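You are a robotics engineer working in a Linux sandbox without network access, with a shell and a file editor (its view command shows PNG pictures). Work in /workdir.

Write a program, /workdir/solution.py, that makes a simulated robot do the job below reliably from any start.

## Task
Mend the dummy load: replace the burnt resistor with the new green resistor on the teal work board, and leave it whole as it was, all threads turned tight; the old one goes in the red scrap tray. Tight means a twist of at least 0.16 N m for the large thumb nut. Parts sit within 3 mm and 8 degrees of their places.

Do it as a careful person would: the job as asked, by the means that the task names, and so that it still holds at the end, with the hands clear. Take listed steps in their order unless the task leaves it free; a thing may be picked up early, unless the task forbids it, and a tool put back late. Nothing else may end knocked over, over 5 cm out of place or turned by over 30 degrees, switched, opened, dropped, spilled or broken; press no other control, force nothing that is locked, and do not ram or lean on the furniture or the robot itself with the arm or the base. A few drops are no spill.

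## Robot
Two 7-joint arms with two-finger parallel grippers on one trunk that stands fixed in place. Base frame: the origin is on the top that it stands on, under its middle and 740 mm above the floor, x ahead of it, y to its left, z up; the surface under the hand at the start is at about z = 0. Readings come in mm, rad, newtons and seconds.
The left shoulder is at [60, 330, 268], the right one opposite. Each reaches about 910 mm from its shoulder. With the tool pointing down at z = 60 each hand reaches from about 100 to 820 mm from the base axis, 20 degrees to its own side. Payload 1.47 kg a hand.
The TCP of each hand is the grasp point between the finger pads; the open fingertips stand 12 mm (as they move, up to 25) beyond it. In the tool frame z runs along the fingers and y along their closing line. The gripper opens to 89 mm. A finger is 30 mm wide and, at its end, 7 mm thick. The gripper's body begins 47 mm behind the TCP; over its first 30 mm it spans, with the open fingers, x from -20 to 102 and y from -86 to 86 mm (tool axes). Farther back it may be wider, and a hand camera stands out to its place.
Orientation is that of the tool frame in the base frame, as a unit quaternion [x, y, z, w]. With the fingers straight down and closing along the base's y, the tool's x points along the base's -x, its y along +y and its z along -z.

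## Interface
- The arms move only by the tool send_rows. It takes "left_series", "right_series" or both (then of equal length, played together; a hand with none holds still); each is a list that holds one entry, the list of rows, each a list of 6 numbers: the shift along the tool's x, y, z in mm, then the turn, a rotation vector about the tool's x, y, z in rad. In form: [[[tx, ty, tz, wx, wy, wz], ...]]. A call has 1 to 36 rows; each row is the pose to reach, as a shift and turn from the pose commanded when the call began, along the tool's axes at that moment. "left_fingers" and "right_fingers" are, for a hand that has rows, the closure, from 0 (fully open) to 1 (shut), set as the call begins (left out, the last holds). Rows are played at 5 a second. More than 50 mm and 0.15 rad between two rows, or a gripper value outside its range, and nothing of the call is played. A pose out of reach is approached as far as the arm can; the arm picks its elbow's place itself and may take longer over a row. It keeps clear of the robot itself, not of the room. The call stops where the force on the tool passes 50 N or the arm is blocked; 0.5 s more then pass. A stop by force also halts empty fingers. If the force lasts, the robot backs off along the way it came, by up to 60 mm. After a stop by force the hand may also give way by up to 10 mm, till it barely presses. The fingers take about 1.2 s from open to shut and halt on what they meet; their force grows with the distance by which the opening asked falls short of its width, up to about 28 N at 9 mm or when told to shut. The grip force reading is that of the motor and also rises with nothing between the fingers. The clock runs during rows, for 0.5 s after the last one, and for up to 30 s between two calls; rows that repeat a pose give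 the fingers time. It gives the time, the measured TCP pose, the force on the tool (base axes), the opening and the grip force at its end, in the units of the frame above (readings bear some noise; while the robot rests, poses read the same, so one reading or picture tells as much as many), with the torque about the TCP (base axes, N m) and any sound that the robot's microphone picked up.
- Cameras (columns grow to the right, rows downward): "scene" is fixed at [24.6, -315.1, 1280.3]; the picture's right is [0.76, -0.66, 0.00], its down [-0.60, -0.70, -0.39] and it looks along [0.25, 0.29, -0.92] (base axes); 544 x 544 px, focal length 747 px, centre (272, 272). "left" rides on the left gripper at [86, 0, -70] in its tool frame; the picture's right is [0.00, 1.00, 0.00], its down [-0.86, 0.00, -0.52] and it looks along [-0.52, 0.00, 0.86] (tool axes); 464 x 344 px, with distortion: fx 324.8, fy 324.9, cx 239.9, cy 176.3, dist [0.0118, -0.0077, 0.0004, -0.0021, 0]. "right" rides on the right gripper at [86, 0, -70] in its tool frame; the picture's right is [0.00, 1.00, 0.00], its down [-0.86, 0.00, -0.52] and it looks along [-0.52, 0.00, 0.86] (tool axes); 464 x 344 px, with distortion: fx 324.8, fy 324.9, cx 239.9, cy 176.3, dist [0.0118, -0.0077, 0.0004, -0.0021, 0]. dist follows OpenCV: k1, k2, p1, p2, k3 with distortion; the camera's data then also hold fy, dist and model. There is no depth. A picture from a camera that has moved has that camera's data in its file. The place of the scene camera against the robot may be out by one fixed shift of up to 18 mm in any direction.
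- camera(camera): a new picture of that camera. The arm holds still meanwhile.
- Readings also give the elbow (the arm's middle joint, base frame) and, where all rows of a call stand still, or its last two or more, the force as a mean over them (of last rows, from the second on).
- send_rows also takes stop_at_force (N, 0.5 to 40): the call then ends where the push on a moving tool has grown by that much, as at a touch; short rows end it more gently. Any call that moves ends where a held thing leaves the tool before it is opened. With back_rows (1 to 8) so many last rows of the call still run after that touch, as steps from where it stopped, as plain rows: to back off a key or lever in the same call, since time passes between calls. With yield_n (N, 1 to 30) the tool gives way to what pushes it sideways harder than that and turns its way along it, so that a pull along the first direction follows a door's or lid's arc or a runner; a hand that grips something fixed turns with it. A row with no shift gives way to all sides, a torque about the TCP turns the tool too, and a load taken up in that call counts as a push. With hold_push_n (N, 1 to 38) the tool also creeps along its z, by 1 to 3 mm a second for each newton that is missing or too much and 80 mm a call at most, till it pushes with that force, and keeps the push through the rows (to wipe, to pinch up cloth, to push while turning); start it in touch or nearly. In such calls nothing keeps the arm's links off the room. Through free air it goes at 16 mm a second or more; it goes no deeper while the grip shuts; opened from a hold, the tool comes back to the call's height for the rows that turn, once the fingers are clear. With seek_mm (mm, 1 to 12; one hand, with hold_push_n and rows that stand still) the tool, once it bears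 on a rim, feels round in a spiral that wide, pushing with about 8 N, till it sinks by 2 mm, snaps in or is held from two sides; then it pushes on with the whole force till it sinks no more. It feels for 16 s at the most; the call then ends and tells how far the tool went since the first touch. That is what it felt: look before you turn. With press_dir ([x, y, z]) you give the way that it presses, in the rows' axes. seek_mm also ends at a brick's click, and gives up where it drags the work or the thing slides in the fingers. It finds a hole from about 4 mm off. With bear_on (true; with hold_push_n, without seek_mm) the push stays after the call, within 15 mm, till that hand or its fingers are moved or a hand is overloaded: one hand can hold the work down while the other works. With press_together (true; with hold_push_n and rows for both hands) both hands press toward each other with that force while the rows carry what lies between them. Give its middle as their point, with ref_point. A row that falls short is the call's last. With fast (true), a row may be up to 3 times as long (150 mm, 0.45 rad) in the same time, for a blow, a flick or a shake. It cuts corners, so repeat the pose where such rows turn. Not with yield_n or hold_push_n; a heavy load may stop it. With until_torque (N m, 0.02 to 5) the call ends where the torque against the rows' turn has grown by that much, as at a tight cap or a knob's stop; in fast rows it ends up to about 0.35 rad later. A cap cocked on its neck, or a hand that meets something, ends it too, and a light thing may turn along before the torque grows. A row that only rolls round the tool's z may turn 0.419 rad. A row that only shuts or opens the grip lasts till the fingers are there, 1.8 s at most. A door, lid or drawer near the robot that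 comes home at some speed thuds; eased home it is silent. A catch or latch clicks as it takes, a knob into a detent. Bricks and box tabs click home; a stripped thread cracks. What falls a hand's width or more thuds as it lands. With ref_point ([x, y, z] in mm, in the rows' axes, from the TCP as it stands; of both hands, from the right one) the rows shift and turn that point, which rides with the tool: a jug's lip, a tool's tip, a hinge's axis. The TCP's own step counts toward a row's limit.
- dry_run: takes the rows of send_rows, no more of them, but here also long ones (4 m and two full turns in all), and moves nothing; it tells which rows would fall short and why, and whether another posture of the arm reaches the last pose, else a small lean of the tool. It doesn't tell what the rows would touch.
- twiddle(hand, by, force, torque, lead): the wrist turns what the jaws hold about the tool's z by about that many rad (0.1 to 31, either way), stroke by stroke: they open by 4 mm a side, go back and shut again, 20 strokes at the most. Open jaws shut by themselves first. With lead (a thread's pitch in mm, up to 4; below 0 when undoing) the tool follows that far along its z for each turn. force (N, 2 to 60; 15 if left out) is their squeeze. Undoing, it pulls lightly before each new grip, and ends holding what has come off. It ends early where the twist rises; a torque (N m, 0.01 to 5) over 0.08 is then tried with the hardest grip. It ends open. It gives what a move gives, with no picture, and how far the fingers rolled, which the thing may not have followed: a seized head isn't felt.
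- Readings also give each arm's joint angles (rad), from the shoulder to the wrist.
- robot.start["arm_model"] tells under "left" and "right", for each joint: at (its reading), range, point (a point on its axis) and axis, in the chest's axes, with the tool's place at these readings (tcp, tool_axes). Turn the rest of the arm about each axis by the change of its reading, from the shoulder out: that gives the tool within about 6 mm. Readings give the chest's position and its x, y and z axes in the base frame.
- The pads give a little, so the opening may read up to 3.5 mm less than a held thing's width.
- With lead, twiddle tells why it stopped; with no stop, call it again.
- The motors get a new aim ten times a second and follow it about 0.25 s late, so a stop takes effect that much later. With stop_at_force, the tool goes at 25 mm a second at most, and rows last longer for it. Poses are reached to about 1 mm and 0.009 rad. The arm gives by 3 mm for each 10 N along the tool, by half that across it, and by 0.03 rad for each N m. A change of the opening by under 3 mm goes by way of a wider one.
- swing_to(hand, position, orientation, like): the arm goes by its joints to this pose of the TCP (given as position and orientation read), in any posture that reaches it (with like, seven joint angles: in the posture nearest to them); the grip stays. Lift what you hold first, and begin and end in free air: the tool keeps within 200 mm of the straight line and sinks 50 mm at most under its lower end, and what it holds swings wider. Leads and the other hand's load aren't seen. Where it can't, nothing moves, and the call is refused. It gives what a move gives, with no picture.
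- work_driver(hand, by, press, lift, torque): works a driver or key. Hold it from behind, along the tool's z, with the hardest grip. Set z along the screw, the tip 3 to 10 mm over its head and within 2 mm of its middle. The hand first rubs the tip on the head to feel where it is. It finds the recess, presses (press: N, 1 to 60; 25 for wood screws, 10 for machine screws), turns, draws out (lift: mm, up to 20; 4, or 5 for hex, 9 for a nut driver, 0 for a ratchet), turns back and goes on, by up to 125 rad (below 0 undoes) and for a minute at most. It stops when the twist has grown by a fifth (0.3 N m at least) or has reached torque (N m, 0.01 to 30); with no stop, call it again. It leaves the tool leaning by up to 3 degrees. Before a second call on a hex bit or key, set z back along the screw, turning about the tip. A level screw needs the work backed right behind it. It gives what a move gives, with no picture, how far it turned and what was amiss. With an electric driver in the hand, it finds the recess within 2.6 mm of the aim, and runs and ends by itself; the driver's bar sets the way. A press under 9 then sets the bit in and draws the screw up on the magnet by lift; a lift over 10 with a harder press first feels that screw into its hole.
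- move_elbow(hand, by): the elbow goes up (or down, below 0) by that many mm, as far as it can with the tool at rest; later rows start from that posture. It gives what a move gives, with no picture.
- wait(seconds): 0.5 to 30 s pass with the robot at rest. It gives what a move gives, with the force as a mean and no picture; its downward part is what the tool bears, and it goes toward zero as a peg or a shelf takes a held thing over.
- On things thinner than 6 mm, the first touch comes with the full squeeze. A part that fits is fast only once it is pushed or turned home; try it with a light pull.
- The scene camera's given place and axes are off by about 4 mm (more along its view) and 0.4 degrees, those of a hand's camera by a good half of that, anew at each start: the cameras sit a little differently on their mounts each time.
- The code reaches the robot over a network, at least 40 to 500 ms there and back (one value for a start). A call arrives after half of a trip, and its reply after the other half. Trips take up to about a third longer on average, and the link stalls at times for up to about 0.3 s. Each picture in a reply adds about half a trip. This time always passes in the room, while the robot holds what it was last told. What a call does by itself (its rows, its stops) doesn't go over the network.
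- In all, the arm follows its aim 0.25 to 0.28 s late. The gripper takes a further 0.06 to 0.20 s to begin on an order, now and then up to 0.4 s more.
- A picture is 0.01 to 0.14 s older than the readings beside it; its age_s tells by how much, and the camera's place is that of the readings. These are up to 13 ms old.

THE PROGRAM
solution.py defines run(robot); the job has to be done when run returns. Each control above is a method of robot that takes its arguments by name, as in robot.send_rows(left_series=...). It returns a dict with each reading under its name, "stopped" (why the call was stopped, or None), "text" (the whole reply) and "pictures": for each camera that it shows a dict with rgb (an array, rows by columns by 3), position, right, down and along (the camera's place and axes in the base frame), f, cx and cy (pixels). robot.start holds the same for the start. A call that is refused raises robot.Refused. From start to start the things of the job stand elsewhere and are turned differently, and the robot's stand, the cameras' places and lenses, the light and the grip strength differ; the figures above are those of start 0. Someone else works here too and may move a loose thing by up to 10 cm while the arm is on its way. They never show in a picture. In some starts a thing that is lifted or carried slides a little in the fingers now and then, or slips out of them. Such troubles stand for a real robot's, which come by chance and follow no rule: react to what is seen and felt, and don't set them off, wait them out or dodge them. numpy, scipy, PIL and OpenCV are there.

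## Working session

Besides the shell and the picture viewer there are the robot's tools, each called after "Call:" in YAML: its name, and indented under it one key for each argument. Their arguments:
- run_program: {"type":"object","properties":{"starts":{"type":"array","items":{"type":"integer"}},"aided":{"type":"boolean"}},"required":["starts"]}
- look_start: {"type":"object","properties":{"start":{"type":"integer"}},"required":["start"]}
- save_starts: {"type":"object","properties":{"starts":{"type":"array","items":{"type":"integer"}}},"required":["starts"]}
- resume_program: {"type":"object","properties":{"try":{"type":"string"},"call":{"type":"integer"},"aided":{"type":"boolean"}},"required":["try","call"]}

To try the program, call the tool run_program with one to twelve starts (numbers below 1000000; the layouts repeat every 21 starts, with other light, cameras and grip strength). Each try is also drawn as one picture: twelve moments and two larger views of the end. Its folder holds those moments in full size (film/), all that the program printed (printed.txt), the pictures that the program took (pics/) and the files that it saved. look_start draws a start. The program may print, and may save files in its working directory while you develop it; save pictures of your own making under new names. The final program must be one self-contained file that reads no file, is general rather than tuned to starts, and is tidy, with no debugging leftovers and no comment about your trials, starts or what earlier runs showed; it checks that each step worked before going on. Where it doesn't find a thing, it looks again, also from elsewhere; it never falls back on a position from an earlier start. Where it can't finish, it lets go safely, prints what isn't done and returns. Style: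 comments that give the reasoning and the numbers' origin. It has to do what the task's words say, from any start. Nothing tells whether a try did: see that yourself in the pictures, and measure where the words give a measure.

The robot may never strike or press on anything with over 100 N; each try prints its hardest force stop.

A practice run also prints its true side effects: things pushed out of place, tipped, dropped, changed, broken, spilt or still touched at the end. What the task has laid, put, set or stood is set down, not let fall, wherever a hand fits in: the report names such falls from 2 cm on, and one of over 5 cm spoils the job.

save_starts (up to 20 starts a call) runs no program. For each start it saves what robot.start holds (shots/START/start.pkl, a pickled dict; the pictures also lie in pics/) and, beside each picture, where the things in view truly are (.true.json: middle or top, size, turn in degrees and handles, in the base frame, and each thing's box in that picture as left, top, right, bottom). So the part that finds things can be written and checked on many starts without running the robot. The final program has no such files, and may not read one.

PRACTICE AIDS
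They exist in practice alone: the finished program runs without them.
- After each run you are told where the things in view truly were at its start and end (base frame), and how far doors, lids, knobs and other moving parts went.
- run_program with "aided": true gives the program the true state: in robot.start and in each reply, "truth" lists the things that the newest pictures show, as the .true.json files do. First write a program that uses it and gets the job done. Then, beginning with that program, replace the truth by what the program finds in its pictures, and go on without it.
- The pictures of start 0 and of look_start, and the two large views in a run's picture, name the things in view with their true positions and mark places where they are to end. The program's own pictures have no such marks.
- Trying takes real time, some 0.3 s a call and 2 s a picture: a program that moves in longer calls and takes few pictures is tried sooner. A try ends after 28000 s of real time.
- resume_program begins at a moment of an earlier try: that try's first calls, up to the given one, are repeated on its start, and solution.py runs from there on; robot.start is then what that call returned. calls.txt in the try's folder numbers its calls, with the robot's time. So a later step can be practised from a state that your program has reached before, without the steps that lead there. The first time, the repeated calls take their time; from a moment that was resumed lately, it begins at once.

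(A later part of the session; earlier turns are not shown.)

```bash
cd /workdir; cat src/c_arm.py; cat src/z_dev.py
```

```text
# ---------------------------------------------------------------------------------------------
# The arm. Yaw is the heading of the tool's x, the camera's side; at pitch 0 it points down.
# ---------------------------------------------------------------------------------------------

SHOULDER = np.array([60.0, 330.0, 268.0])
FULL_OPENING = 89.0
EMPTY = 8.0         # fingers that shut further hold nothing: no part is that thin
TRAVEL = 215.0      # the empty hand moves about at this height, well over the studs
WRIST_SWING = 2.35  # the last joint turns 3.05 each way; the rest is left for the elbow's play
WRIST_BACK = 247.0  # from the TCP to the wrist,
WRIST_RANGE = (170.0, 650.0)  # which can be this far from the shoulder, as seen from above

# The hand camera in the tool frame, as the robot's description gives it.
CAMERA_PLACE = np.array([86.0, 0.0, -70.0])
CAMERA_TILT = np.arctan2(0.5171, 0.8559)
CAMERA_AXES = turn([0, -CAMERA_TILT, 0]) @ np.array([[0, -1, 0], [1, 0, 0], [0, 0, 1]])


def tool_axes(yaw, pitch=0.0):
    return turn(yaw * UP) @ np.diag([1.0, -1.0, -1.0]) @ turn([0, pitch, 0])


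def outward(place):
    """The yaw at which the wrist is in the middle of its range over that place."""
    return heading(place - SHOULDER)


def within_wrist(yaw, place):
    """Of the yaws that give this heading, the one that the wrist can reach there."""
    return outward(place) + wrap(yaw - outward(place))


def easy_yaw(yaw, place):
    """The nearest yaw that leaves the wrist some play there."""
    return np.clip(yaw, outward(place) - WRIST_SWING, outward(place) + WRIST_SWING)


def nearest_yaw(line, place):
    """Of the two yaws along a line of that heading, the one that is easier on the wrist."""
    return outward(place) + wrap(2 * (line - outward(place))) / 2


def park_right_arm(robot):
    """Stand the right arm up at its own side, out of the way of the left one and the cameras."""
    angles = [0.8, 0.1, -0.75, 0.9, 0.0, 1.7, -2.5]
    model = robot.start["arm_model"]["right"]
    axes, shift = np.eye(3), np.array(robot.start["chest position"], float)
    for axis, point, now, then in zip(model["axis"], model["point"], model["at"], angles):
        joint = turn(unit(np.array(axis)) * (then - now))
        axes, shift = axes @ joint, shift + axes @ (point - joint @ point)
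    orientation = Rotation.from_matrix(axes @ np.array(model["tool_axes"]).T).as_quat()
    robot.swing_to(hand="right", position=(axes @ model["tcp"] + shift).tolist(),
                   orientation=orientation.tolist(), like=angles)


class Arm:
    """The left arm and its camera.

    Rows count from the pose last commanded, and each move lands about 0.6 mm off it at random.
    So that pose is tracked here; taking it from the readings would add these errors up.
    """

    def __init__(self, robot):
        self.robot, self.reading = robot, robot.start
        self.held_width = None       # the opening on the part in hand, if there is one
        self.mount = np.zeros(6)     # the camera's shift (mm) and turn (rad) from its given place
        self.board_tint = None
        self.resync()

    def measured(self):
        return (np.array(self.reading["left_position"]),
                Rotation.from_quat(self.reading["left_orientation"]).as_matrix())

    def resync(self):
        """After most stops the robot's aim is wherever the tool got to."""
        self.position, axes = self.measured()
        rough = outward(self.position) + self.reading["left_joint angles"][6]
        self.yaw = rough + wrap(heading(axes[:, 1]) + np.pi / 2 - rough)
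        self.pitch = np.arctan2(axes[2, 0], -axes[2, 2])
        self.adrift = True  # any sideways lean of that aim goes untracked

    def swing(self, position, yaw, pitch, like):
        orientation = Rotation.from_matrix(tool_axes(yaw, pitch)).as_quat()
        self.reading = self.robot.swing_to(hand="left", position=position.tolist(),
                                           orientation=orientation.tolist(), like=[float(a) for a in like])
        self.position, self.yaw, self.pitch, self.adrift = position, yaw, pitch, False

    def get_ready(self):
        """Take the posture, elbow up and wrist centred, from which rows reach the whole board."""
        place = SHOULDER + [300, -200, 60]
        if self.position[2] < TRAVEL + 60:  # a swing may sink and stray, so it only starts from high up
            self.travel(place, outward(place))
        self.swing(place, outward(place), 0.0, [-outward(place), -0.3, 0, 2.2, 0, 1.3, 0])

    def aim(self):
        return np.r_[self.position, self.yaw, self.pitch]

    def rows_through(self, aims):
        back = tool_axes(self.yaw, self.pitch).T
        return [np.r_[back @ (aim[:3] - self.position), Rotation.from_matrix(back @ tool_axes(*aim[3:])).as_rotvec()]
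                for aim in aims]

    def reaches(self, position, yaw, pitch):
        """Whether the arm can travel over that pose and come down to it."""
        over = np.r_[at_height(position, TRAVEL), yaw, pitch]
        rows = self.rows_through([*np.linspace(self.aim(), over, 7)[1:], np.r_[position, yaw, pitch]])
        return "every row is in reach" in self.robot.dry_run(left_series=[np.array(rows).tolist()])["text"]

    def play(self, rows, position, yaw, pitch, **options):
        """Send rows that end at that pose. Returns whether a touch or a twist stopped them."""
        self.reading = self.robot.send_rows(left_series=[np.asarray(rows, float).tolist()], **options)
        stopped, reached = self.reading["stopped"], self.measured()[0]
        if stopped and "row's line" in stopped:
            way = position - self.position
            share = np.clip((reached - self.position) @ way / max(way @ way, 1e-6), 0, 1)
            self.position = self.position + share * way
        elif stopped or np.linalg.norm(reached - position) > 8:
            self.resync()
        else:
            self.position, self.yaw, self.pitch = position, yaw, pitch
        expected = stopped and ("row's line" in stopped or "until_torque" in options)
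        if stopped and not expected:
            self.reading = self.robot.wait(seconds=1.0)  # let emptied fingers close before judging
        if self.held_width and self.reading["left_width"] < EMPTY:
            self.held_width = None
            raise Setback("it slipped out of the fingers")
        if stopped and not expected:
            raise Setback(stopped)
        return bool(stopped)

    def move(self, position=None, yaw=None, pitch=None, step=None, guard=None):
        """Go straight to a pose, `step` mm a row. Returns whether `guard` newtons stopped it."""
        start = self.aim()
        goal = np.r_[self.position if position is None else position,
                     self.yaw if yaw is None else yaw, self.pitch if pitch is None else pitch]
        way = goal - start
        length, angle = np.linalg.norm(way[:3]), np.linalg.norm(way[3:])
        step = step or (30 if self.held_width else 45)
        count = int(max(1, np.ceil(length / step), np.ceil(angle / 0.14)))
        if count > 33 or angle > 3:  # too many rows for one call, or a turn that is ambiguous
            middle = start + way / 2
            return (self.move(middle[:3], *middle[3:], step, guard)
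                    or self.move(goal[:3], *goal[3:], step, guard))
        easing = [1 - 0.25 / count] if length / count > 15 else []
        rows = self.rows_through([start + share * way for share in [*np.arange(1, count) / count, *easing, 1, 1]])
        return self.play(rows, goal[:3], *goal[3:], **({"stop_at_force": guard} if guard else {}))

    def roll(self, angle, rise=0.0, **options):
        """Turn the upright tool anticlockwise as seen from above, and rise meanwhile."""
        count = int(abs(angle) / 0.4) + 1
        rows = np.outer(np.arange(1, count + 1) / count, [0, 0, -rise, 0, 0, -angle])
        return self.play(rows, self.position + rise * UP, self.yaw + angle, 0.0, **options)

    def rise(self, height=TRAVEL):
        if self.position[2] < height - 1:
            self.move(at_height(self.position, height))

    def travel(self, position, yaw, pitch=0.0):
        """Rise first, and then go across."""
        self.rise(min(position[2], TRAVEL))
        if self.adrift:  # a swing to the same pose makes the aim known again
            with contextlib.suppress(self.robot.Refused):
                self.swing(self.position, self.yaw, self.pitch, self.reading["left_joint angles"])
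        if not np.allclose(self.aim(), np.r_[position, yaw, pitch], atol=0.002):
            self.move(position, yaw, pitch)

    def open(self, width):
        self.held_width = None
        self.play([np.zeros(6)], self.position, self.yaw, self.pitch, left_fingers=max(0.0, 1 - width / FULL_OPENING))

    def shut(self):
        opening = self.reading["left_width"]
        self.play([np.zeros(6)], self.position, self.yaw, self.pitch, left_fingers=1.0)
        if self.reading["left_width"] < EMPTY:
            self.open(opening)
            raise Setback("the fingers did not shut on it")
        self.held_width = self.reading["left_width"]

    def twiddle(self, **options):
        self.reading = self.robot.twiddle(hand="left", **options)
        self.resync()
        return self.reading["stopped"] or ""

    def camera_pose(self, position, axes):
        """From the tool's pose: the place that comes with a picture is 2 mm out in the base frame."""
        return position + axes @ (CAMERA_PLACE + self.mount[:3]), axes @ turn(self.mount[3:]) @ CAMERA_AXES

    def look(self):
        picture = self.robot.camera(camera="left")["pictures"]["left"]
        view = View(picture, *self.camera_pose(*self.measured()), self.board_tint)
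        view.tool = self.measured()
        return view

    def look_down(self, eye, yaw=0.0):
        """A picture from that place, with the camera pointing straight down."""
        self.travel(eye - tool_axes(yaw, CAMERA_TILT) @ CAMERA_PLACE, yaw, CAMERA_TILT)
        return self.look()

    def calibrate(self, marks, spots):
        """Find the camera's true mount from (view, number, pixel) sightings of fixed spots.

        The spots' heights are known; their rough places are refined with it and returned.
        """
        def misses(x):
            self.mount = x[:6]
            spots[:, :2] = x[6:].reshape(-1, 2)
            for view, _, _ in marks:
                view.eye, view.axes = self.camera_pose(*view.tool)
            seen = [view.project(spots[number]) - pixel for view, number, pixel in marks]
            # Outlines are good to 0.3 px; the mount is given to about 2.5 mm and 0.005 rad.
            return np.r_[np.ravel(seen) / 0.3, x[:3] / 2.5, x[3:6] / 0.005]

        start = np.r_[np.zeros(6), spots[:, :2].ravel()]
        misses(least_squares(misses, start, x_scale="jac", loss="soft_l1", f_scale=3).x)
        return spots


# ======== practice only: logging wrapper ========
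import pickle, time, traceback
np.set_printoptions(precision=1, suppress=True, linewidth=250)
_run = run
LOG = None
SPY = None
def log(*a):
    print(*a, file=LOG, flush=True)
class Spy:
    def __init__(s, robot):
        s.r = robot; s.Refused = robot.Refused; s.start = robot.start; s.last = robot.start; s.pics = []; s.truth = robot.start.get('truth'); s.n = 0; s.hook = None; s.t0 = time.time()
    def __getattr__(s, name):
        def call(**k):
            if s.hook: k = s.hook(name, k) or k
            s.n += 1
            if s.last['time_s'] > 1700 or time.time() - s.t0 > 3000: raise RuntimeError('time limit')
            try: r = getattr(s.r, name)(**k)
            except s.Refused as e:
                log('REFUSED', name, e); raise
            if r.get('truth'): s.truth = r['truth']
            if name == 'camera':
                p = dict(r['pictures'][k['camera']]); p['rgb'] = cv2.imencode('.png', p['rgb'])[1]
                tag = '>'.join(f.name for f in traceback.extract_stack()[:-1] if f.name not in ('run', '<lambda>', 'look', 'bring', 'w', '<listcomp>', '<module>') and 'solution' in f.filename)
                s.pics.append(dict(tag=tag, pic=p, truth=r.get('truth'), read={a: v for a, v in s.last.items() if a.startswith('left') or a == 'time_s'}))
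                log('PIC', len(s.pics) - 1, tag)
            elif 'left_position' in r:
                s.last = r
                o = {a: (round(b, 2) if isinstance(b, float) else b) for a, b in k.items() if 'series' not in a and a not in ('position', 'orientation', 'like')}
                R = Rotation.from_quat(r['left_orientation']).as_matrix()
                extra = [l for l in r['text'].split('\n') if not l.startswith(('right', 'chest', 'left_', 'time_s', 'left joints', 'stops so'))]
                log('#%d t%.1f' % (s.n, r['time_s']), name, o, 'p', np.array(r['left_position']), 'yaw %.0f' % np.degrees(heading(R[:, 0])), 'q3 %.1f q7 %.1f' % (r['left_joint angles'][2], r['left_joint angles'][6]), 'F', np.array(r['left_wrist_force']), 'Tz', r['left_wrist_torque'][2], 'w', r['left_width'], extra or '')
            return r
        return call
NAMES = {'nut': 'large thumb nut', 'cover': 'vented cover', 'new': 'green resistor', 'burnt': 'burnt resistor', 'tray': 'red scrap tray', 'load': 'dummy load base'}
def true_near(part, c):
    name = [v for k, v in NAMES.items() if k in part.name][0]
    T = [t for t in (SPY.truth or []) if t['name'] == name and 'centre' in t]
    if not T: return 'no truth'
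    t = min(T, key=lambda t: gap(t['centre'], c)); dz = {'large thumb nut': 2.4, 'vented cover': 35, 'red scrap tray': 13}.get(name, 0)
    if name == 'large thumb nut': dz *= np.cos(np.radians(t.get('tilt', 0)))
    return 'err %s tilt %s' % (c - np.array(t['centre']) - dz * UP, t.get('tilt'))
def after(cls, name, note):
    f = getattr(cls, name)
    def w(self, *a, **k):
        try: r = f(self, *a, **k)
        except (Setback, Trouble) as e:
            log('  !!', name, repr(e)); raise
        note(self, r, *a); return r
    setattr(cls, name, w)
after(Bench, 'candidates', lambda b, r, part, *a: log('  cand', part.name, [('%.2f/%.2f' % (sc / max(su, 1e-6), su), p.centre.round(1).tolist(), p.axis.round(2).tolist()) for sc, p, su in r[:3]], true_near(part, r[0][1].centre) if r else ''))
after(Bench, 'spot', lambda b, r, part, g: log('  spot', part.name, r[0].centre, r[0].axis.round(2).tolist(), 'yaw %.0f pitch %.0f' % (np.degrees(r[1]), np.degrees(r[2]))))
after(Job, 'reach_for', lambda j, g, part: log('  grasp', part.name, part.pose.centre, part.pose.axis.round(2).tolist(), 'off', g.offset, 'yaw %.0f pitch %.0f w %.0f' % (*np.degrees([g.yaw, g.pitch]), g.width), g.rights, true_near(part, part.pose.centre)))
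after(Bench, 'calibrate', lambda b, r, v: log('  mount', b.arm.mount[:3], b.arm.mount[3:] * 1000, [true_near(n, n.pose.centre) for n in b.nuts]))
after(Job, 'measure_grip', lambda j, r, part: log('  grip', j.grip.centre, true_near(part, j.arm.measured()[0] + j.arm.measured()[1] @ j.grip.centre)))
for _n in ('pick_up', 'lay_down', 'insert', 'reach_for', 'put_in_tray', 'screw_on'):
    after(Job, _n, lambda j, r, part, *a, _n=_n: log('== t%.0f' % SPY.last['time_s'], _n, part.name))
_init = Job.__init__
def _i(self, robot):
    _init(self, robot); SPY.job = self
Job.__init__ = _i
def run(robot):
    global LOG, SPY
    LOG = open('log.txt', 'w'); SPY = Spy(robot); t0 = time.time()
    if 'inject' in globals(): inject(SPY)
    try: globals().get('practice', _run)(SPY)
    except Exception as e:
        traceback.print_exc(file=LOG); print('CRASH', repr(e))
    finally:
        b = SPY.job.bench
        pickle.dump(SPY.pics, open('pics.pkl', 'wb')); pickle.dump((SPY.job.arm.mount, SPY.job.arm.board_tint, b.chart and vars(b.chart)), open('state.pkl', 'wb'))
        print('wall %.0f sim %.0f pics %d' % (time.time() - t0, SPY.last['time_s'], len(SPY.pics))); LOG.close()
```

```bash
cd /workdir; cat src/d_bench.py
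```

```text
# ---------------------------------------------------------------------------------------------
# The bench: where the parts are, and where there is room
# ---------------------------------------------------------------------------------------------

NUT_HOME = COVER_TOP + NUT.stand          # height of a nut's middle when it is screwed down,
NUT_LOOSE = NUT_HOME + THREAD_LENGTH      # and when it only rests on the start of the thread
LOOKOUT = 450.0                           # from this height the camera sees the board's whole depth

FINGER_REACH = 25.0  # of the tips beyond the TCP, when the fingers are nearly shut
PAD = 18.0           # round parts are held this far beyond the TCP, so that the tips clear the board
CLEARANCE = 22.0     # the fingers open by this much more than what they take
STEP = np.pi / 12    # between the yaws, and between the pitches, that are considered
PITCHES = STEP * np.arange(-3, 5)  # they span over a quarter turn, enough to stand a fallen part up

# offset: of the TCP from the part's middle; width: of the part between the fingers; axis: the
# part's, toward the end that is to be its top; rights: whether it has room to right a fallen part.
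Grasp = namedtuple("Grasp", "offset yaw pitch width axis rights")


class Part:
    """A thing of the job. `sure` is the share of its outline that a close look must confirm.

    Upright, it is gripped across `width`, with the TCP `grip` mm above its pose's centre.
    """

    def __init__(self, name, kind, sure, width=0.0, grip=0.0):
        self.name, self.kind, self.sure, self.width, self.grip = name, kind, sure, width, grip
        self.opening = width + CLEARANCE
        self.pose = None  # as last seen
        self.missed = []  # grasps that did not work where it is now

    def block(self):
        """(pose, plan size, top) of a box round it."""
        kind, (centre, axis) = self.kind, self.pose
        top = centre[2] + (kind.height(-axis) if isinstance(kind, Round) else 0)
        return Pose(centre, level(heading(axis))), kind.plan(axis), top


def covers(pose, size, place):
    offset = (place - pose.centre) @ turn(heading(pose.axis) * UP)
    return bool(np.all(np.abs(offset[:2]) < np.array(size) / 2))


def spread(*spans):
    """Points that fill a box, at most 10 mm apart."""
    ticks = [np.linspace(low, high, int(np.ceil((high - low) / 10)) + 1) for low, high in spans]
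    return np.stack(np.meshgrid(*ticks), -1).reshape(-1, len(spans))


@functools.cache
def hand_points(opening):
    """Points on the lower faces of the hand, in the tool frame."""
    finger = opening / 2
    boxes = [(-15, 15, finger + 8, FINGER_REACH, 4), (-15, 15, finger + 12, 4, -18),  # fingers
             (-17, 17, finger + 32, -18, -43),                                        # knuckles
             (-20, 102, 86, -43, -73), (-50, 102, 86, -73, -110),                     # body and camera
             (-55, 55, 55, -110, -215), (-112, 112, 60, -215, -290)]                  # wrist
    return np.vstack([spread(xs, (-side, side), zs) for back, front, side, low, high in boxes
                      for xs, zs in (((back, front), (low, low)), ((back, back), (high, low)),
                                     ((front, front), (high, low)))])


def opening_for(grasp):
    return min(grasp.width + CLEARANCE, FULL_OPENING)


def sight_line(place, eye):
    return np.linspace(place, eye, 15)[2:]


def swing_limit(pitch):
    """Of the wrist. With the hand nearly flat, the forearm only stays well up near its middle."""
    return WRIST_SWING + 0.3 if pitch < 0.6 else 0.9


def underhang(part, grip, pitch):
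    """How far the hand, at that pitch, reaches below the part that it holds."""
    axes = tool_axes(0, pitch)
    return -((hand_points(round(part.opening)) - grip.centre) @ axes[2]).min() - part.kind.height(axes @ grip.axis)


def set_downs(part, grip):
    """(flaw, pitch, tilt at rest) of the ways to set down a part that is held so, the best first.

    The pitch is chosen to leave it as near upright as may be, and near one of its rests.
    """
    if isinstance(part.kind, Oblong):
        return [(0.0, 0.0, 0.0)]
    ways, upright = [], np.arctan2(grip.axis[0], -grip.axis[2])
    for pitch in np.clip(PITCHES + wrap(24 * upright) / 24, PITCHES[0], PITCHES[-1]).round(2):
        axis, fall = tool_axes(0, pitch) @ grip.axis, max(0, underhang(part, grip, pitch))
        rest = tilt_of(part.kind.settled(axis))
        if fall < 8:
            ways.append((30 * rest + 20 * abs(tilt_of(axis) - rest) + fall + 2 * abs(pitch), pitch, rest))
    return sorted(ways)


class Bench:
    """Finds the parts with the hand camera and keeps track of them."""

    def __init__(self, arm):
        self.arm = arm
        self.load = Part("dummy load", SHUT_LOAD, sure=0.45)
        self.tray = Part("scrap tray", TRAY, sure=0.35)
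        self.cover = Part("cover", COVER, sure=0.55, width=46, grip=1)
        self.nuts = [Part(f"{which} nut", NUT, sure=0.5, width=25, grip=18) for which in ("first", "second")]
        self.new = Part("new resistor", RESISTOR, sure=0.45, width=19, grip=35)
        self.burnt = Part("burnt resistor", BURNT, sure=0.55, width=19, grip=35)
        self.socket = None  # the burnt resistor's, as an offset along the load
        self.chart = None

    # Places on the load

    def on_load(self, offset, z):
        return at_height(self.load.pose.centre + offset * self.load.pose.axis, z)

    def seat(self, socket):
        return Pose(self.on_load(socket, BASE_TOP + RESISTOR.stand), UP)

    def in_socket(self, part):
        return (part in (self.new, self.burnt) and self.socket is not None and part.pose is not None
                and np.linalg.norm(part.pose.centre - self.seat(self.socket).centre) < 6)

    def in_tray(self, part):
        return self.floor_under(part, part.pose.centre) == TRAY_FLOOR

    def stud_under(self, part, pose):
        """The stud that the part must be on at this pose, if any."""
        on_top = part in self.nuts and pose.centre[2] > COVER_TOP and pose.axis[2] > 0.9
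        return next((stud for stud in STUDS if on_top and gap(self.on_load(stud, 0), pose.centre) < 10), None)

    def occupant(self, view, socket):
        """RESISTOR, BURNT or None: a good one shows its green side, the burnt one a brown cap."""
        seat = self.seat(socket)
        if view.match(RESISTOR, seat) > 0.45:
            return RESISTOR
        cap = arc(seat.centre + RESISTOR.stand * UP, UP, level(0), 5.0, 12)[0]
        return BURNT if view.has("brown", cap).mean() > 0.5 else None

    # The first look round

    def survey(self, scene):
        """Chart the board, find the load, the tray and the new resistor, and calibrate."""
        middle = self.board_in(scene)
        for _ in range(3):
            views = [self.arm.look_down(eye) for eye in self.lookouts(middle)[:3]]
            board = np.vstack([view.tint[teal(view.tint)] for view in views])
            if not len(board):
                middle = self.board_in(self.arm.robot.camera(camera="scene")["pictures"]["scene"])
                continue
            self.arm.board_tint = np.median(board, 0)
            for view in views:
                view.board_tint = self.arm.board_tint
            self.chart = Chart(views, middle)
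            if gap(self.chart.middle, middle) < 60:
                break
            middle = self.chart.middle
        if self.chart is None:
            raise Trouble("the teal board is not in sight")
        self.pick_out(self.load, views)
        self.calibrate(views)
        self.chart.explain(self.load.pose, np.add(BASE_SIZE, (2 * PLUG, 0)))
        for part in (self.tray, self.new):
            self.pick_out(part, views)
            self.chart.explain(*part.block()[:2])

    def board_in(self, scene):
        """The board's middle by the scene camera, which is good to some cm; else below the hand."""
        view = View(scene, np.array(scene["position"], float),
                    np.array([scene["right"], scene["down"], scene["along"]], float).T)
        mask = cv2.morphologyEx(teal(view.tint).astype(np.uint8), cv2.MORPH_OPEN, np.ones((5, 5), np.uint8))
        if np.count_nonzero(mask) < 1000:
            return at_height(self.arm.position, BOARD_TOP)
        points = view.on_level(np.argwhere(mask)[:, ::-1], BOARD_TOP)
        return np.percentile(points, [2, 98], axis=0).mean(0)  # the arms hide some of it

    @staticmethod
    def lookouts(middle):
        """Camera places; the first three see past the fingers to every spot on the board."""
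        shifts = [(-20, 150), (-20, 0), (-20, -150), (120, -230), (120, 0), (120, 230), (-90, 80), (-90, -200)]
        return [at_height(middle[:2] + shift, LOOKOUT) for shift in shifts]

    def pick_out(self, part, views):
        found = [entry for view in views for entry in self.candidates(part, view)]
        if found:
            self.note(part, max(found, key=lambda entry: entry[0])[1])
        else:
            self.find(part)

    def calibrate(self, views):
        """See both nuts from far, near and four sides: that fixes camera and load to 0.4 mm."""
        for _ in range(2):
            views = views + [self.arm.look_down(self.on_load(0, STUD_TIP + 200))]
            for yaw in np.linspace(1, -1, 4) * WRIST_SWING:
                self.arm.move(self.on_load(0, 175), outward(self.load.pose.centre) + yaw, 0.0)
                views.append(self.arm.look())
            marks = []
            for view in views:
                for guess in sightings(view, NUT, [COVER_TOP]):
                    stud = self.stud_under(self.nuts[0], guess)
                    if stud is not None:
                        pose, support = fit(view, NUT.outline, guess, (3, 3, 0))
                        if support > 0.6:
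                            marks.append((view, STUDS.index(stud), view.project(pose.centre)))
            if len(marks) >= 9:
                break
            views = []
            self.find(self.load)
        else:
            raise Trouble("the two thumb nuts are not to be seen on the load")
        spots = self.arm.calibrate(marks, np.array([self.on_load(stud, NUT_HOME) for stud in STUDS]))
        self.load.pose = Pose(at_height(spots.mean(0), COVER_TOP), unit(spots[1] - spots[0]))
        self.cover.pose = self.load.pose
        for nut, spot in zip(self.nuts, spots):
            nut.pose = Pose(spot, UP)

    # Finding a part

    def floor_under(self, part, place):
        """Height of what would bear the part there; None among the clutter beside the board."""
        if part is self.tray:
            return BOARD_TOP
        if part is not self.load:
            if part is not self.cover and covers(self.cover.pose, COVER.size, place):
                return self.cover.pose.centre[2]
            if covers(self.load.pose, BASE_SIZE, place):
                return BASE_TOP
            if covers(self.tray.pose, TRAY.size, place):
                return TRAY_FLOOR
        cell = self.chart.cell(place)
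        return BOARD_TOP if self.chart.board[cell] else None if self.chart.clutter[cell] else 0.0

    def twins(self, part):
        """Middles of the things that look just like the part."""
        if part in self.nuts:
            return [nut.pose.centre for nut in self.nuts if nut is not part and nut.pose]
        if part is self.new and self.socket is not None:
            return [self.seat(socket).centre for socket in SOCKETS if socket != self.socket]
        return []

    def candidates(self, part, view, guesses=()):
        """(score, pose, support) for each place where the view may show the part, best first."""
        def is_twin(place):
            sight = unit(place - view.eye)
            return any(np.linalg.norm(np.cross(twin - view.eye, sight)) < 12 for twin in self.twins(part))

        def may_rest(place, floor):
            round_about = place + 8 * np.array([level(quarter * np.pi / 2) for quarter in range(4)])
            return any(self.floor_under(part, spot) == floor for spot in round_about) and not is_twin(place)

        kind = part.kind
        floors = {0.0, BOARD_TOP, TRAY_FLOOR, BASE_TOP, self.cover.pose.centre[2] if self.cover.pose else 0.0}
        guesses = [*guesses, *sightings(view, kind, floors, may_rest)[:8]]
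        fits = [fit(view, kind.outline, guess, (4, 4, 0), (0, 0, 12 if isinstance(kind, Round) else 3))
                for guess in guesses]
        if part.width and not any(support >= part.sure for _, support in fits):  # it may be propped up
            fits += [fit(view, kind.outline, guess, (4, 4, 8), (8, 8, 8), reaches=(12, 8, 6, 4, 3, 2, 2))
                     for guess in guesses[:4]]
        found = []
        for pose, support in fits:
            match = view.match(kind, pose)
            in_view = view.shows(view.project(pose.centre), margin=15)
            if in_view and match > max(0.45, part.sure) and not is_twin(pose.centre):
                # Of poses that fit alike, the likelier is upright and rests on what is under it.
                upright = abs(pose.axis[2]) > 0.999
                borne = (round(pose.centre[2] - kind.height(pose.axis)) == self.floor_under(part, pose.centre)
                         and pose.axis @ kind.settled(pose.axis) > 0.999)
                # A nut on its head fits both ways up about as well; an upright one half as well inverted.
                inverted = not kind.reversible and pose.axis[2] < -0.999
                found.append((match * support * (1 + 0.15 * upright + 0.3 * borne + 0.6 * inverted), pose, support))
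        return sorted(found, key=lambda entry: -entry[0])

    def note(self, part, pose):
        """Keep the pose. A thing that looks the same both ways round keeps its sense."""
        if part.kind.reversible:
            sense = part.pose.axis if part.pose else level(outward(pose.centre)) + 2 * UP
            pose = Pose(pose.centre, pose.axis * (1 if pose.axis @ sense >= 0 else -1))
        if part is self.load and part.kind is SHUT_LOAD:
            self.cover.pose = pose
            if part.pose and gap(part.pose.centre, pose.centre) < 2:
                return  # within the cover's play on its studs: the load itself has not moved
        part.pose = pose

    def recognise(self, part, view):
        """Update the part's pose from a close look, if that shows it beyond doubt."""
        guesses = [part.pose]
        stud = self.stud_under(part, part.pose)
        if stud is not None:
            guesses = [Pose(self.on_load(stud, z), UP) for z in (NUT_HOME, NUT_LOOSE)]
        found = self.candidates(part, view, guesses)
        if not found or found[0][2] < part.sure:
            return False
        pose = found[0][1]
        stud = self.stud_under(part, pose)
        if stud is not None:  # its height is where the line of sight to it passes the stud
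            sight, axis = pose.centre - view.eye, self.on_load(stud, 0)
            share = (axis - view.eye)[:2] @ sight[:2] / (sight[:2] @ sight[:2])
            pose = Pose(at_height(axis, np.clip(view.eye[2] + share * sight[2], NUT_HOME, NUT_LOOSE)), UP)
        self.note(part, pose)
        return True

    def stays(self, part):
        """Whether a new look shows the part where it was, as far as other things let it be seen."""
        before, view = part.pose, self.arm.look()
        if not self.recognise(part, view):
            hidden = self.chart.room(self.blocks(part))(sight_line(before.centre, view.eye)) < 5
            return hidden or view.match(part.kind, before) > 0.35
        swing = np.linalg.norm(part.pose.axis - before.axis) * max(part.kind.plan(before.axis)) / 2
        return max(np.linalg.norm(part.pose.centre - before.centre), swing) < 4

    def confirm(self, part):
        """Look at the part from right above it, if need be from two sides. Returns the view of it."""
        arm, misses = self.arm, 0
        for _ in range(4):
            before = part.pose.centre
            yaw = self.view_yaw(part)
            if misses:
                yaw -= np.copysign(2.0, yaw - outward(before))
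            over = at_height(before, max(TRAVEL, arm.position[2]) if arm.held_width else TRAVEL)
            arm.travel(over + 20 * (part is self.cover) * level(yaw), yaw)  # so that both its ends show
            view = arm.look()
            if not self.recognise(part, view):
                misses += 1
                if misses == 2:
                    break
            elif gap(before, part.pose.centre) < 15:
                return view
        return None

    def find(self, part):
        """Look where the part was, then at the load, then all over. Returns the view of it."""
        if part.pose and not self.in_socket(part) and (view := self.confirm(part)):
            return view
        last = part.pose
        if isinstance(part.kind, Round):  # it may be in the load, or have been moved with it
            view = self.find(self.load)
            if self.socket is not None and self.occupant(view, self.socket) is part.kind:
                part.pose = self.seat(self.socket)
                return view
        nearby = [at_height(last.centre, 330)] if last else []
        for eye in nearby + self.lookouts(self.chart.middle):
            tried = []
            for _, pose, _ in self.candidates(part, self.arm.look_down(eye)):
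                in_range = 140 < gap(pose.centre, SHOULDER) < 720
                if in_range and len(tried) < 3 and all(gap(pose.centre, place) > 30 for place in tried):
                    tried.append(pose.centre)
                    self.note(part, pose)
                    if view := self.confirm(part):
                        return view
                    part.pose = last
        raise Trouble(f"the {part.name} is nowhere to be seen")

    def take_stock(self, part):
        """Look again at the loose things round the part: one may have been moved into the way."""
        for other in (self.tray, self.cover, self.new, *self.nuts):
            if other is not part and not self.in_socket(other) and gap(other.pose.centre, part.pose.centre) < 300:
                with contextlib.suppress(Trouble):
                    self.find(other)

    # Room for the hand

    def blocks(self, but):
        """The known things but one, as (pose, plan size, top)."""
        def post(offset, width, top):
            return Pose(self.on_load(offset, top), self.load.pose.axis), (width, width), top

        tray, load = self.tray.pose, self.load.pose
        return [self.tray.block(), (tray, np.subtract(TRAY.size, 12), TRAY_FLOOR),
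                (load, np.add(BASE_SIZE, (2 * PLUG, 0)), BASE_TOP),
                *(post(socket, 27, SOCKET_RIM) for socket in SOCKETS),
                *(post(socket, 19, BASE_TOP + RESISTOR.length) for socket in SOCKETS if socket != self.socket),
                *(part.block() for part in (self.new, self.burnt, self.cover, *self.nuts) if part.pose and part is not but),
                *(post(stud, 7, STUD_TIP) for stud in STUDS)]

    def fixed_yaw(self, part):
        """The yaw for a part that leaves no choice, else None."""
        centre, axis = part.pose
        if part is self.cover:
            return within_wrist(heading(axis), centre)
        if part is self.tray or self.in_socket(part):  # in the load the fingers only fit across the row
            return nearest_yaw(heading(axis if part is self.tray else self.load.pose.axis), centre)
        return outward(centre) if self.stud_under(part, part.pose) is not None else None

    def view_yaw(self, part):
        if part is self.load:  # from its side, where its resistors do not hide each other
            return nearest_yaw(heading(part.pose.axis) + np.pi / 2, part.pose.centre)
        grasps = self.grasps(part)
        return (self.in_reach(part.pose, grasps[:12]) or grasps[0]).yaw

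    def holds(self, part, pose):
        """(grasp, flaw) for each way to take a loose round part, whatever stands round it."""
        kind, (centre, axis) = part.kind, pose
        pitches, ends = PITCHES, [axis, -axis] if kind.reversible else [axis]
        if kind.upright(axis):
            pitches, ends = [0.0], [UP]
        yaws = within_wrist(heading(axis) + STEP * np.arange(24), centre)
        for yaw, pitch, end, aside in itertools.product(yaws, pitches, ends, (0, -10, 10)):
            swing, axes = abs(yaw - outward(centre)), tool_axes(yaw, pitch)
            # The fingers close on its flanks or on its ends, and either way they may be a little askew.
            slant = np.arcsin(min(1, abs(end @ axes[:, 1])))
            endwise, askew = slant > np.pi / 4, min(slant, np.pi / 2 - slant)
            if swing > swing_limit(pitch) or askew > min(0.55, 18 / kind.length):
                continue
            grip = Pose([aside, 0, PAD] - (0 if endwise else part.grip - PAD) * end @ axes, end @ axes)
            lift = max(0, underhang(part, grip, pitch) + 2)  # that keeps the hand 2 mm off the floor
            if lift > 7:
                continue
            grip = Pose(grip.centre + lift * -UP @ axes, grip.axis)
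            across = grip.axis[[0, 2, 1]]
            flaw = 1.5 * lift + 1.2 * abs(aside) + 3 * swing + 4 * abs(pitch) + 20 * askew + 5 * endwise
            chores, _, rest = set_downs(part, grip)[0]
            grasp = Grasp(-axes @ grip.centre, yaw, pitch, kind.height(across) + kind.height(-across), end,
                          rights=rest < min(map(tilt_of, ends)) - 0.3)
            yield grasp, flaw + chores * (endwise or part is not self.burnt)  # scrap need not stand

    def grasps(self, part, pose=None):
        """The ways to take the part, best first: clear of other things, and with it in sight."""
        if pose is None:
            pose, yaw = part.pose, self.fixed_yaw(part)
            if yaw is not None:
                return [Grasp(part.grip * UP, yaw, 0.0, part.width, pose.axis if part is self.cover else UP, False)]
        room, rated = self.chart.room(self.blocks(part)), []
        for grasp, flaw in self.holds(part, pose):
            tcp, axes = pose.centre + grasp.offset, tool_axes(grasp.yaw, grasp.pitch)
            hand = room(tcp + hand_points(round(opening_for(grasp))) @ axes.T)
            sight = room(sight_line(pose.centre, tcp + axes @ CAMERA_PLACE))
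            missed = sum(abs(grasp.yaw - old.yaw) + abs(grasp.pitch - old.pitch) < 0.5 for old in part.missed)
            cramped = 15 * (4 - hand) if hand < 4 else 0  # from the first cell on, that outweighs all else
            merit = min(hand, 20) - cramped + 0.5 * np.clip(sight, -5, 15) - flaw - 20 * missed
            rated.append((merit, grasp._replace(rights=grasp.rights and not cramped)))
        return [grasp for _, grasp in sorted(rated, key=lambda entry: -entry[0])]

    def in_reach(self, pose, grasps):
        return next((grasp for grasp in grasps
                     if self.arm.reaches(pose.centre + grasp.offset, grasp.yaw, grasp.pitch)), None)

    def spots(self, part, grip, pitch):
        """(pose, yaw) for each spot to lay the part at, the roomiest and handiest first.

        grip is its pose in the tool frame, and pitch the hand's when it lets go.
        """
        kind, axes, blocks = part.kind, tool_axes(0, pitch), self.blocks(part)
        axis = kind.settled(axes @ grip.axis)
        if part in self.nuts and self.socket is None and kind.upright(axis):  # keep the cover its room
            for pose, _ in self.spots(self.cover, Pose(self.cover.grip * UP, level(0)), 0.0)[:1]:
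                blocks.append((pose, COVER.size, pose.centre[2]))
        room = self.chart.room(blocks)

        # All as seen from the board under the part's middle, at yaw 0.
        middle = (BOARD_TOP + kind.height(axis)) * UP
        points = np.vstack([hand_points(round(part.opening)), sight_line(grip.centre, CAMERA_PLACE)])
        hand = middle + (points - grip.centre) @ axes.T
        length, width = kind.plan(axis)
        foot = spread((-length / 2, length / 2), (-width / 2, width / 2), (0.5, 0.5)) @ turn(heading(axis) * UP).T

        places, spots = self.chart.places, []
        places = places[(gap(places, SHOULDER) > 280) & (gap(places, SHOULDER) < 660)]
        for yaw in heading(self.load.pose.axis) + np.pi / 4 * np.arange(8):
            swing = np.abs(wrap(yaw - heading((places - SHOULDER).T)))
            wrist = gap(places - WRIST_BACK * np.sin(pitch) * level(yaw), SHOULDER)
            handy = (swing < swing_limit(pitch)) & (wrist > WRIST_RANGE[0]) & (wrist < WRIST_RANGE[1])
            near = places[handy]
            for_hand, for_foot = (room(near[:, None] + shape @ turn(yaw * UP).T) for shape in (hand, foot))
            # Well away from the other things it neither hides them nor is in the way of taking them.
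            merit = (np.minimum(for_hand, 25) + 0.4 * np.minimum(for_foot, 60) - 2 * swing[handy]
                     - 0.03 * gap(near, self.load.pose.centre) - 0.3 * np.maximum(gap(near, SHOULDER) - 570, 0))
            fits = np.minimum(for_hand, for_foot) > 3
            spots += [(score, Pose(place + middle, turn(yaw * UP) @ axis), within_wrist(yaw, place))
                      for score, place in zip(merit[fits], near[fits])]
        # Spots next to a better one are left out: if that will not do, neither will they.
        distinct = {}
        for _, pose, yaw in sorted(spots, key=lambda spot: -spot[0]):
            distinct.setdefault((*pose.centre[:2] // 48, round(yaw, 1)), (pose, yaw))
        return list(distinct.values())

    def spot(self, part, grip):
        """(pose, yaw, pitch) for setting the part down: upright, or else where it can be righted."""
        def can_right(pose):
            return self.in_reach(pose, [grasp for grasp in self.grasps(part, pose) if grasp.rights][:3])

        for _, pitch, rest in set_downs(part, grip):
            spots = self.spots(part, grip, pitch)
            promising = (spot for spot in spots if rest and can_right(spot[0]))
            for pose, yaw in itertools.chain(promising, spots):
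                if self.arm.reaches(pose.centre - tool_axes(yaw, pitch) @ grip.centre, yaw, pitch):
                    return pose, yaw, pitch
        raise Trouble(f"there is no free spot in reach for the {part.name}")
```

```bash
cd /workdir; cat src/e_job.py; ls runs | tail -15; ls runs/020_start49
```

```text
# ---------------------------------------------------------------------------------------------
# The job
# ---------------------------------------------------------------------------------------------

TRIES = 12
CARRY = 150.0                # underside of a carried part: it clears the studs even if it slides
STROKE = 2 * WRIST_SWING     # of the wrist, on a nut
STROKE_RISE = PITCH * STROKE / (2 * np.pi)
STROKE_OPENING = 36.0
TIGHT = 0.35                 # twice the 0.16 N m asked for, as the wrist's reading is noisy
# Sockets, holes and nuts have about 1 mm of play. After a miss the aim is moved round by this.
NUDGES = [(0, 0), (0, 0), (1.2, 0), (-1.2, 0), (0, 1.2), (0, -1.2), (1.5, 1.5), (-1.5, 1.5), (-1.5, -1.5), (1.5, -1.5)]


class Job:
    def __init__(self, robot):
        self.robot = robot
        self.arm = Arm(robot)
        self.bench = Bench(self.arm)
        self.held = None   # the part last gripped,
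        self.grasp = None  # how it was taken,
        self.grip = None   # and its pose in the tool frame, for as long as it is carried

    def steps(self):
        bench = self.bench
        return [
            ("find the parts", self.look_round),
            ("take off the first nut", lambda: self.bring(bench.nuts[0], self.lay_down)),
            ("take off the second nut", lambda: self.bring(bench.nuts[1], self.lay_down)),
            ("take off the cover", self.take_off_cover),
            ("put the burnt resistor in the scrap tray", self.scrap_burnt),
            ("plug in the new resistor", lambda: self.bring(bench.new, self.plug_in)),
            ("put the cover back", lambda: self.bring(bench.cover, self.put_cover_on)),
            ("screw on and tighten the first nut", lambda: self.bring(bench.nuts[0], self.screw_on)),
            ("screw on and tighten the second nut", lambda: self.bring(bench.nuts[1], self.screw_on)),
            ("check the finished work", self.check_result),
        ]

    # Taking and putting

    def bring(self, part, put):
        """Pick the part up and put(part) it; after any setback find it again and start over."""
        bench = self.bench
        for _ in range(TRIES):
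            try:
                if self.arm.held_width:  # it is askew or would not go in: take it and the load afresh
                    self.empty_hand()
                    bench.find(bench.load)
                self.arm.get_ready()  # rows let the elbow drift, which costs reach
                bench.find(part)
                if part is not bench.burnt or not bench.in_tray(part):
                    self.pick_up(part)
                    put(part)
                return
            except Setback as setback:
                print(f"The {part.name}: {setback}. Trying again.")
        raise Trouble(f"the {part.name} did not get there in {TRIES} tries")

    def empty_hand(self):
        """Set down what is carried. A nut that is still on its thread is only let go."""
        if self.grip:
            self.lay_down(self.held)
        else:
            self.arm.open(STROKE_OPENING)

    def reach_for(self, part):
        """Bring the open fingers round the part, watching on the way down that it stays put."""
        arm, bench = self.arm, self.bench
        for _ in range(3):
            grasp = bench.in_reach(part.pose, bench.grasps(part))
            if grasp is None:
                raise Trouble(f"the {part.name} is out of reach")
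            part.missed.append(grasp)
            arm.open(opening_for(grasp))
            arm.travel(at_height(part.pose.centre + grasp.offset, TRAVEL), grasp.yaw, grasp.pitch)
            # First stop: the fingertips 12 mm over its top.
            over = part.block()[2] + 12 + FINGER_REACH - (part.pose.centre + grasp.offset)[2]
            for height in (over, 0):
                if arm.move(part.pose.centre + grasp.offset + height * UP, guard=6):
                    bench.take_stock(part)
                    break
                # One in a socket is placed by the load, and is hard to see among its neighbours.
                if not bench.in_socket(part) and not bench.stays(part):
                    break
            else:
                return grasp
            bench.find(part)
        raise Setback("the fingers could not get round it")

    def pick_up(self, part):
        arm, bench = self.arm, self.bench
        self.held, self.grasp, self.grip = part, self.reach_for(part), None
        if bench.stud_under(part, part.pose) is not None:
            self.unscrew(part)
        else:
            arm.shut()
        position, axes = arm.measured()
        self.grip = Pose(axes.T @ (part.pose.centre - position), axes.T @ self.grasp.axis)
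        start = arm.position
        if arm.move(start + 25 * UP, guard=15):
            arm.move(start, guard=4)
            arm.open(opening_for(self.grasp))
            raise Setback("it is caught on something")
        part.missed = []
        if part is bench.cover:
            bench.load.kind, bench.load.pose = OPEN_LOAD, Pose(bench.on_load(0, BASE_TOP), bench.load.pose.axis)
        arm.move(at_height(start, self.carry_height(part)))
        squarely = -4.5 < arm.held_width - part.width < 2.5  # the pads may give by 3.5 mm
        if not (squarely and (part.kind.upright(part.pose.axis) or part is bench.burnt)):
            raise Setback("it has to be stood up first")

    def carry_height(self, part):
        return CARRY + part.kind.stand + np.linalg.norm(self.grip.centre)

    def carry(self, part, place, yaw, pitch=0.0):
        """Take the part over that place.

        A fall onto the load would do the most harm, so the part comes to it and leaves it from the
        side, and is turned at the end that is further from it.
        """
        arm, load = self.arm, self.bench.load.pose
        way = [at_height(end, self.carry_height(part)) for end in (arm.position, place)]
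        near, far = sorted(way, key=lambda end: gap(end, load.centre))
        if covers(load, BASE_SIZE, near) and not covers(load, BASE_SIZE, far):
            across = np.cross(UP, load.axis)
            way.insert(1, near + np.copysign(80, (far - near) @ across) * across)
        meanwhile = yaw if far is way[0] else arm.yaw
        for point in way:
            arm.travel(point, easy_yaw(meanwhile, point))
        arm.travel(way[-1], yaw, pitch)

    def measure_grip(self, part):
        """See how the part sits in the fingers now; it may have slid down in them."""
        view = self.arm.look()
        position, axes = view.tool
        centre, axis = position + axes @ self.grip.centre, axes @ self.grip.axis
        # Its colour shows the slide to a few mm; its edges settle the matter.
        slid = sorted((Pose(centre - slide * UP, axis) for slide in range(-9, 28, 3)),
                      key=lambda pose: -view.match(part.kind, pose))
        pose, support = max((fit(view, part.kind.outline, guess, (1, 1, 3), (0, 0, 1), axes, (6, 4, 3, 2, 2))
                             for guess in [Pose(centre, axis), *slid[:3]]), key=lambda result: result[1])
        if support < part.sure:
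            raise Setback("it sits askew in the fingers")
        self.grip = Pose(axes.T @ (pose.centre - position), axes.T @ pose.axis)

    def tcp_for(self, centre):
        """Where the TCP must be for the held part's middle to be there."""
        return centre - tool_axes(self.arm.yaw, self.arm.pitch) @ self.grip.centre

    def touch_down(self, part, pose):
        """Lower the part until it bears, and let go."""
        tcp = self.tcp_for(pose.centre)
        if not (self.arm.move(tcp + 10 * UP, guard=4) or self.arm.move(tcp - 15 * UP, step=3, guard=3)):
            raise Setback("there was nothing under it")
        self.release(part, pose)

    def release(self, part, pose):
        self.arm.open(self.arm.held_width + 14)  # much wider, and the fingers could wedge in the tray
        part.pose, self.grip = pose, None

    def lay_down(self, part):
        """Set the part on a free spot of the board, as near to upright as the hand can turn it."""
        bench = self.bench
        pose, yaw, pitch = bench.spot(part, self.grip)
        self.carry(part, pose.centre, yaw, pitch)
        self.touch_down(part, pose)
        bench.find(part)
        if bench.floor_under(part, part.pose.centre) != BOARD_TOP:
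            raise Setback("it did not stay on the board")

    def insert(self, part, centre, yaw, depth, in_view=0.0):
        """Lower the part into its seat, whose rim it meets `depth` mm before it is home.

        From `in_view` mm over home upward, nothing stands between it and the camera.
        """
        arm = self.arm
        self.carry(part, centre, yaw)
        self.measure_grip(part)
        for nudge in NUDGES:
            aim = centre + [*nudge, 0]
            arm.move(self.tcp_for(aim) + (max(depth, in_view) + 6) * UP, guard=6)
            self.measure_grip(part)
            tcp = self.tcp_for(aim)
            if not (arm.move(tcp + (depth + 4) * UP, guard=6) or arm.move(tcp - 6 * UP, step=2.5, guard=6.5)):
                break
            short = arm.measured()[0][2] - tcp[2]
            if abs(short) < 4:
                return
            if short < 0:
                break
            arm.move(arm.position + 5 * UP)
        raise Setback("it would not go home")

    # The steps

    def look_round(self):
        park_right_arm(self.robot)
        self.arm.get_ready()
        self.bench.survey(self.robot.start["pictures"]["scene"])

    def unscrew(self, nut):
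        """Undo the nut between the open fingers, stroke by stroke, and end up holding it."""
        arm = self.arm
        arm.roll(outward(nut.pose.centre) - WRIST_SWING - arm.yaw)
        for _ in range(14):
            arm.shut()
            arm.roll(STROKE, STROKE_RISE)
            nut.pose = Pose(nut.pose.centre + STROKE_RISE * UP, UP)
            if nut.pose.centre[2] > NUT_LOOSE - 0.5:  # it is off when a light pull lifts it
                start = arm.position
                if not arm.move(start + 4 * UP, step=0.5, guard=3):
                    nut.pose = Pose(nut.pose.centre + 4 * UP, UP)
                    return
                arm.move(start)
            arm.open(STROKE_OPENING)
            arm.roll(-STROKE)
        raise Setback("it does not come off its stud")

    def take_off_cover(self):
        bench = self.bench
        bench.find(bench.load)
        self.bring(bench.cover, self.lay_down)

    def scrap_burnt(self):
        bench = self.bench
        for _ in range(3):
            view = bench.find(bench.load)
            occupants = [bench.occupant(view, socket) for socket in SOCKETS]
            if occupants.count(RESISTOR) == len(SOCKETS) - 1 and BURNT in occupants:
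                break
        else:
            raise Trouble("no single resistor in the load looks burnt")
        bench.socket = SOCKETS[occupants.index(BURNT)]
        bench.burnt.pose = bench.seat(bench.socket)
        self.bring(bench.burnt, self.put_in_tray)
        if bench.occupant(bench.find(bench.load), bench.socket) is not None:
            raise Trouble("the burnt resistor's socket is not empty")

    def put_in_tray(self, part):
        bench, tray = self.bench, self.bench.tray
        self.carry(part, tray.pose.centre, bench.fixed_yaw(tray))
        for _ in range(TRIES):
            bench.find(tray)
            axis = tool_axes(bench.fixed_yaw(tray)) @ self.grip.axis
            centre = at_height(tray.pose.centre, TRAY_FLOOR + part.kind.height(axis))
            self.carry(part, centre, bench.fixed_yaw(tray))
            # A last look with the resistor's foot still well over the rim.
            if not self.arm.move(self.tcp_for(centre) + 45 * UP, guard=4) and bench.stays(tray):
                break
        else:
            raise Setback("the tray does not stay put")
        self.touch_down(part, Pose(centre, axis))
        bench.find(tray)
        bench.find(part)
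        if not bench.in_tray(part):
            raise Setback("it is not in the tray")

    def plug_in(self, part):
        bench = self.bench
        centre = bench.seat(bench.socket).centre
        yaw = nearest_yaw(heading(bench.load.pose.axis), centre)
        self.insert(part, centre, yaw, SOCKET_RIM - BASE_TOP, in_view=STUD_TIP - BASE_TOP)
        self.release(part, Pose(centre, UP))
        bench.find(part)
        if not bench.in_socket(part):
            raise Setback("it is not in its socket")

    def put_cover_on(self, cover):
        bench, load = self.bench, self.bench.load
        centre = at_height(load.pose.centre, COVER_TOP)
        # Its top is 2 mm thick and goes over the studs.
        self.insert(cover, centre, within_wrist(heading(load.pose.axis), centre), STUD_TIP - COVER_TOP + 2)
        self.release(cover, Pose(centre, load.pose.axis))
        bench.find(cover)
        if np.linalg.norm(cover.pose.centre - centre) > 2.5:
            raise Setback("it does not sit on the load")
        load.kind, load.pose = SHUT_LOAD, Pose(centre, load.pose.axis)

    def screw_on(self, nut):
        arm, bench = self.arm, self.bench
        centre = bench.on_load(STUDS[bench.nuts.index(nut)], NUT_LOOSE)
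        middle = outward(centre)
        self.insert(nut, centre, easy_yaw(arm.yaw, centre), STUD_TIP - (NUT_LOOSE - NUT.stand))
        # The stud holds it now. Grip it anew about the stud's axis and run it down.
        self.release(nut, Pose(centre, UP))
        arm.move(centre + nut.grip * UP)
        for _ in range(12):
            arm.roll(middle + WRIST_SWING - arm.yaw)
            arm.shut()
            sink = min(STROKE_RISE, arm.position[2] - NUT_HOME - nut.grip)
            snug = arm.roll(-STROKE, -sink, until_torque=0.1)
            arm.open(STROKE_OPENING)
            if snug:
                break
        else:
            raise Setback("its thread does not catch")
        arm.move(at_height(centre, NUT_HOME + nut.grip), middle)
        if not any("torque asked for" in arm.twiddle(by=6, torque=TIGHT, lead=PITCH) for _ in range(3)):
            raise Setback("it does not get tight")
        nut.pose = Pose(at_height(centre, NUT_HOME), UP)
        self.confirm_home(nut)

    def confirm_home(self, nut):
        self.bench.find(nut)
        if self.bench.stud_under(nut, nut.pose) is None or nut.pose.centre[2] > NUT_HOME + 2.5:
            raise Setback("it is not down on the cover")

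    def check_result(self):
        bench = self.bench
        bench.find(bench.tray)
        self.bring(bench.burnt, self.put_in_tray)  # only a look, if it is still there
        bench.find(bench.load)
        for nut in bench.nuts:
            self.confirm_home(nut)

    def stand_clear(self):
        """Set down anything still held, and take the hand away."""
        for _ in range(2):
            if self.arm.held_width:
                with contextlib.suppress(Setback, Trouble, self.robot.Refused):
                    self.empty_hand()
        with contextlib.suppress(Setback, self.robot.Refused):
            if self.arm.held_width:  # no better place: let go wherever it first bears
                self.arm.move(at_height(self.arm.position, FINGER_REACH), guard=3)
                self.release(self.held, self.held.pose)
            self.arm.rise(TRAVEL + 60)


def run(robot):
    job = Job(robot)
    steps = job.steps()
    for number, (_, step) in enumerate(steps):
        try:
            step()
        except (Setback, Trouble, robot.Refused) as reason:
            print(f"Stopped: {reason}. Not done: " + "; ".join(name for name, _ in steps[number:]) + ".")
            break
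    else:
        print("The dummy load is mended, and the burnt resistor is in the scrap tray.")
    job.stand_clear()
019_start30
019_start7
019_start9
020_start42
020_start43
020_start44
020_start45
020_start46
020_start47
020_start48
020_start49
020_start50
020_start51
020_start52
020_start53
calls.txt
film
film.png
log.txt
pics
pics.pkl
printed.txt
solution.py
state.pkl
```

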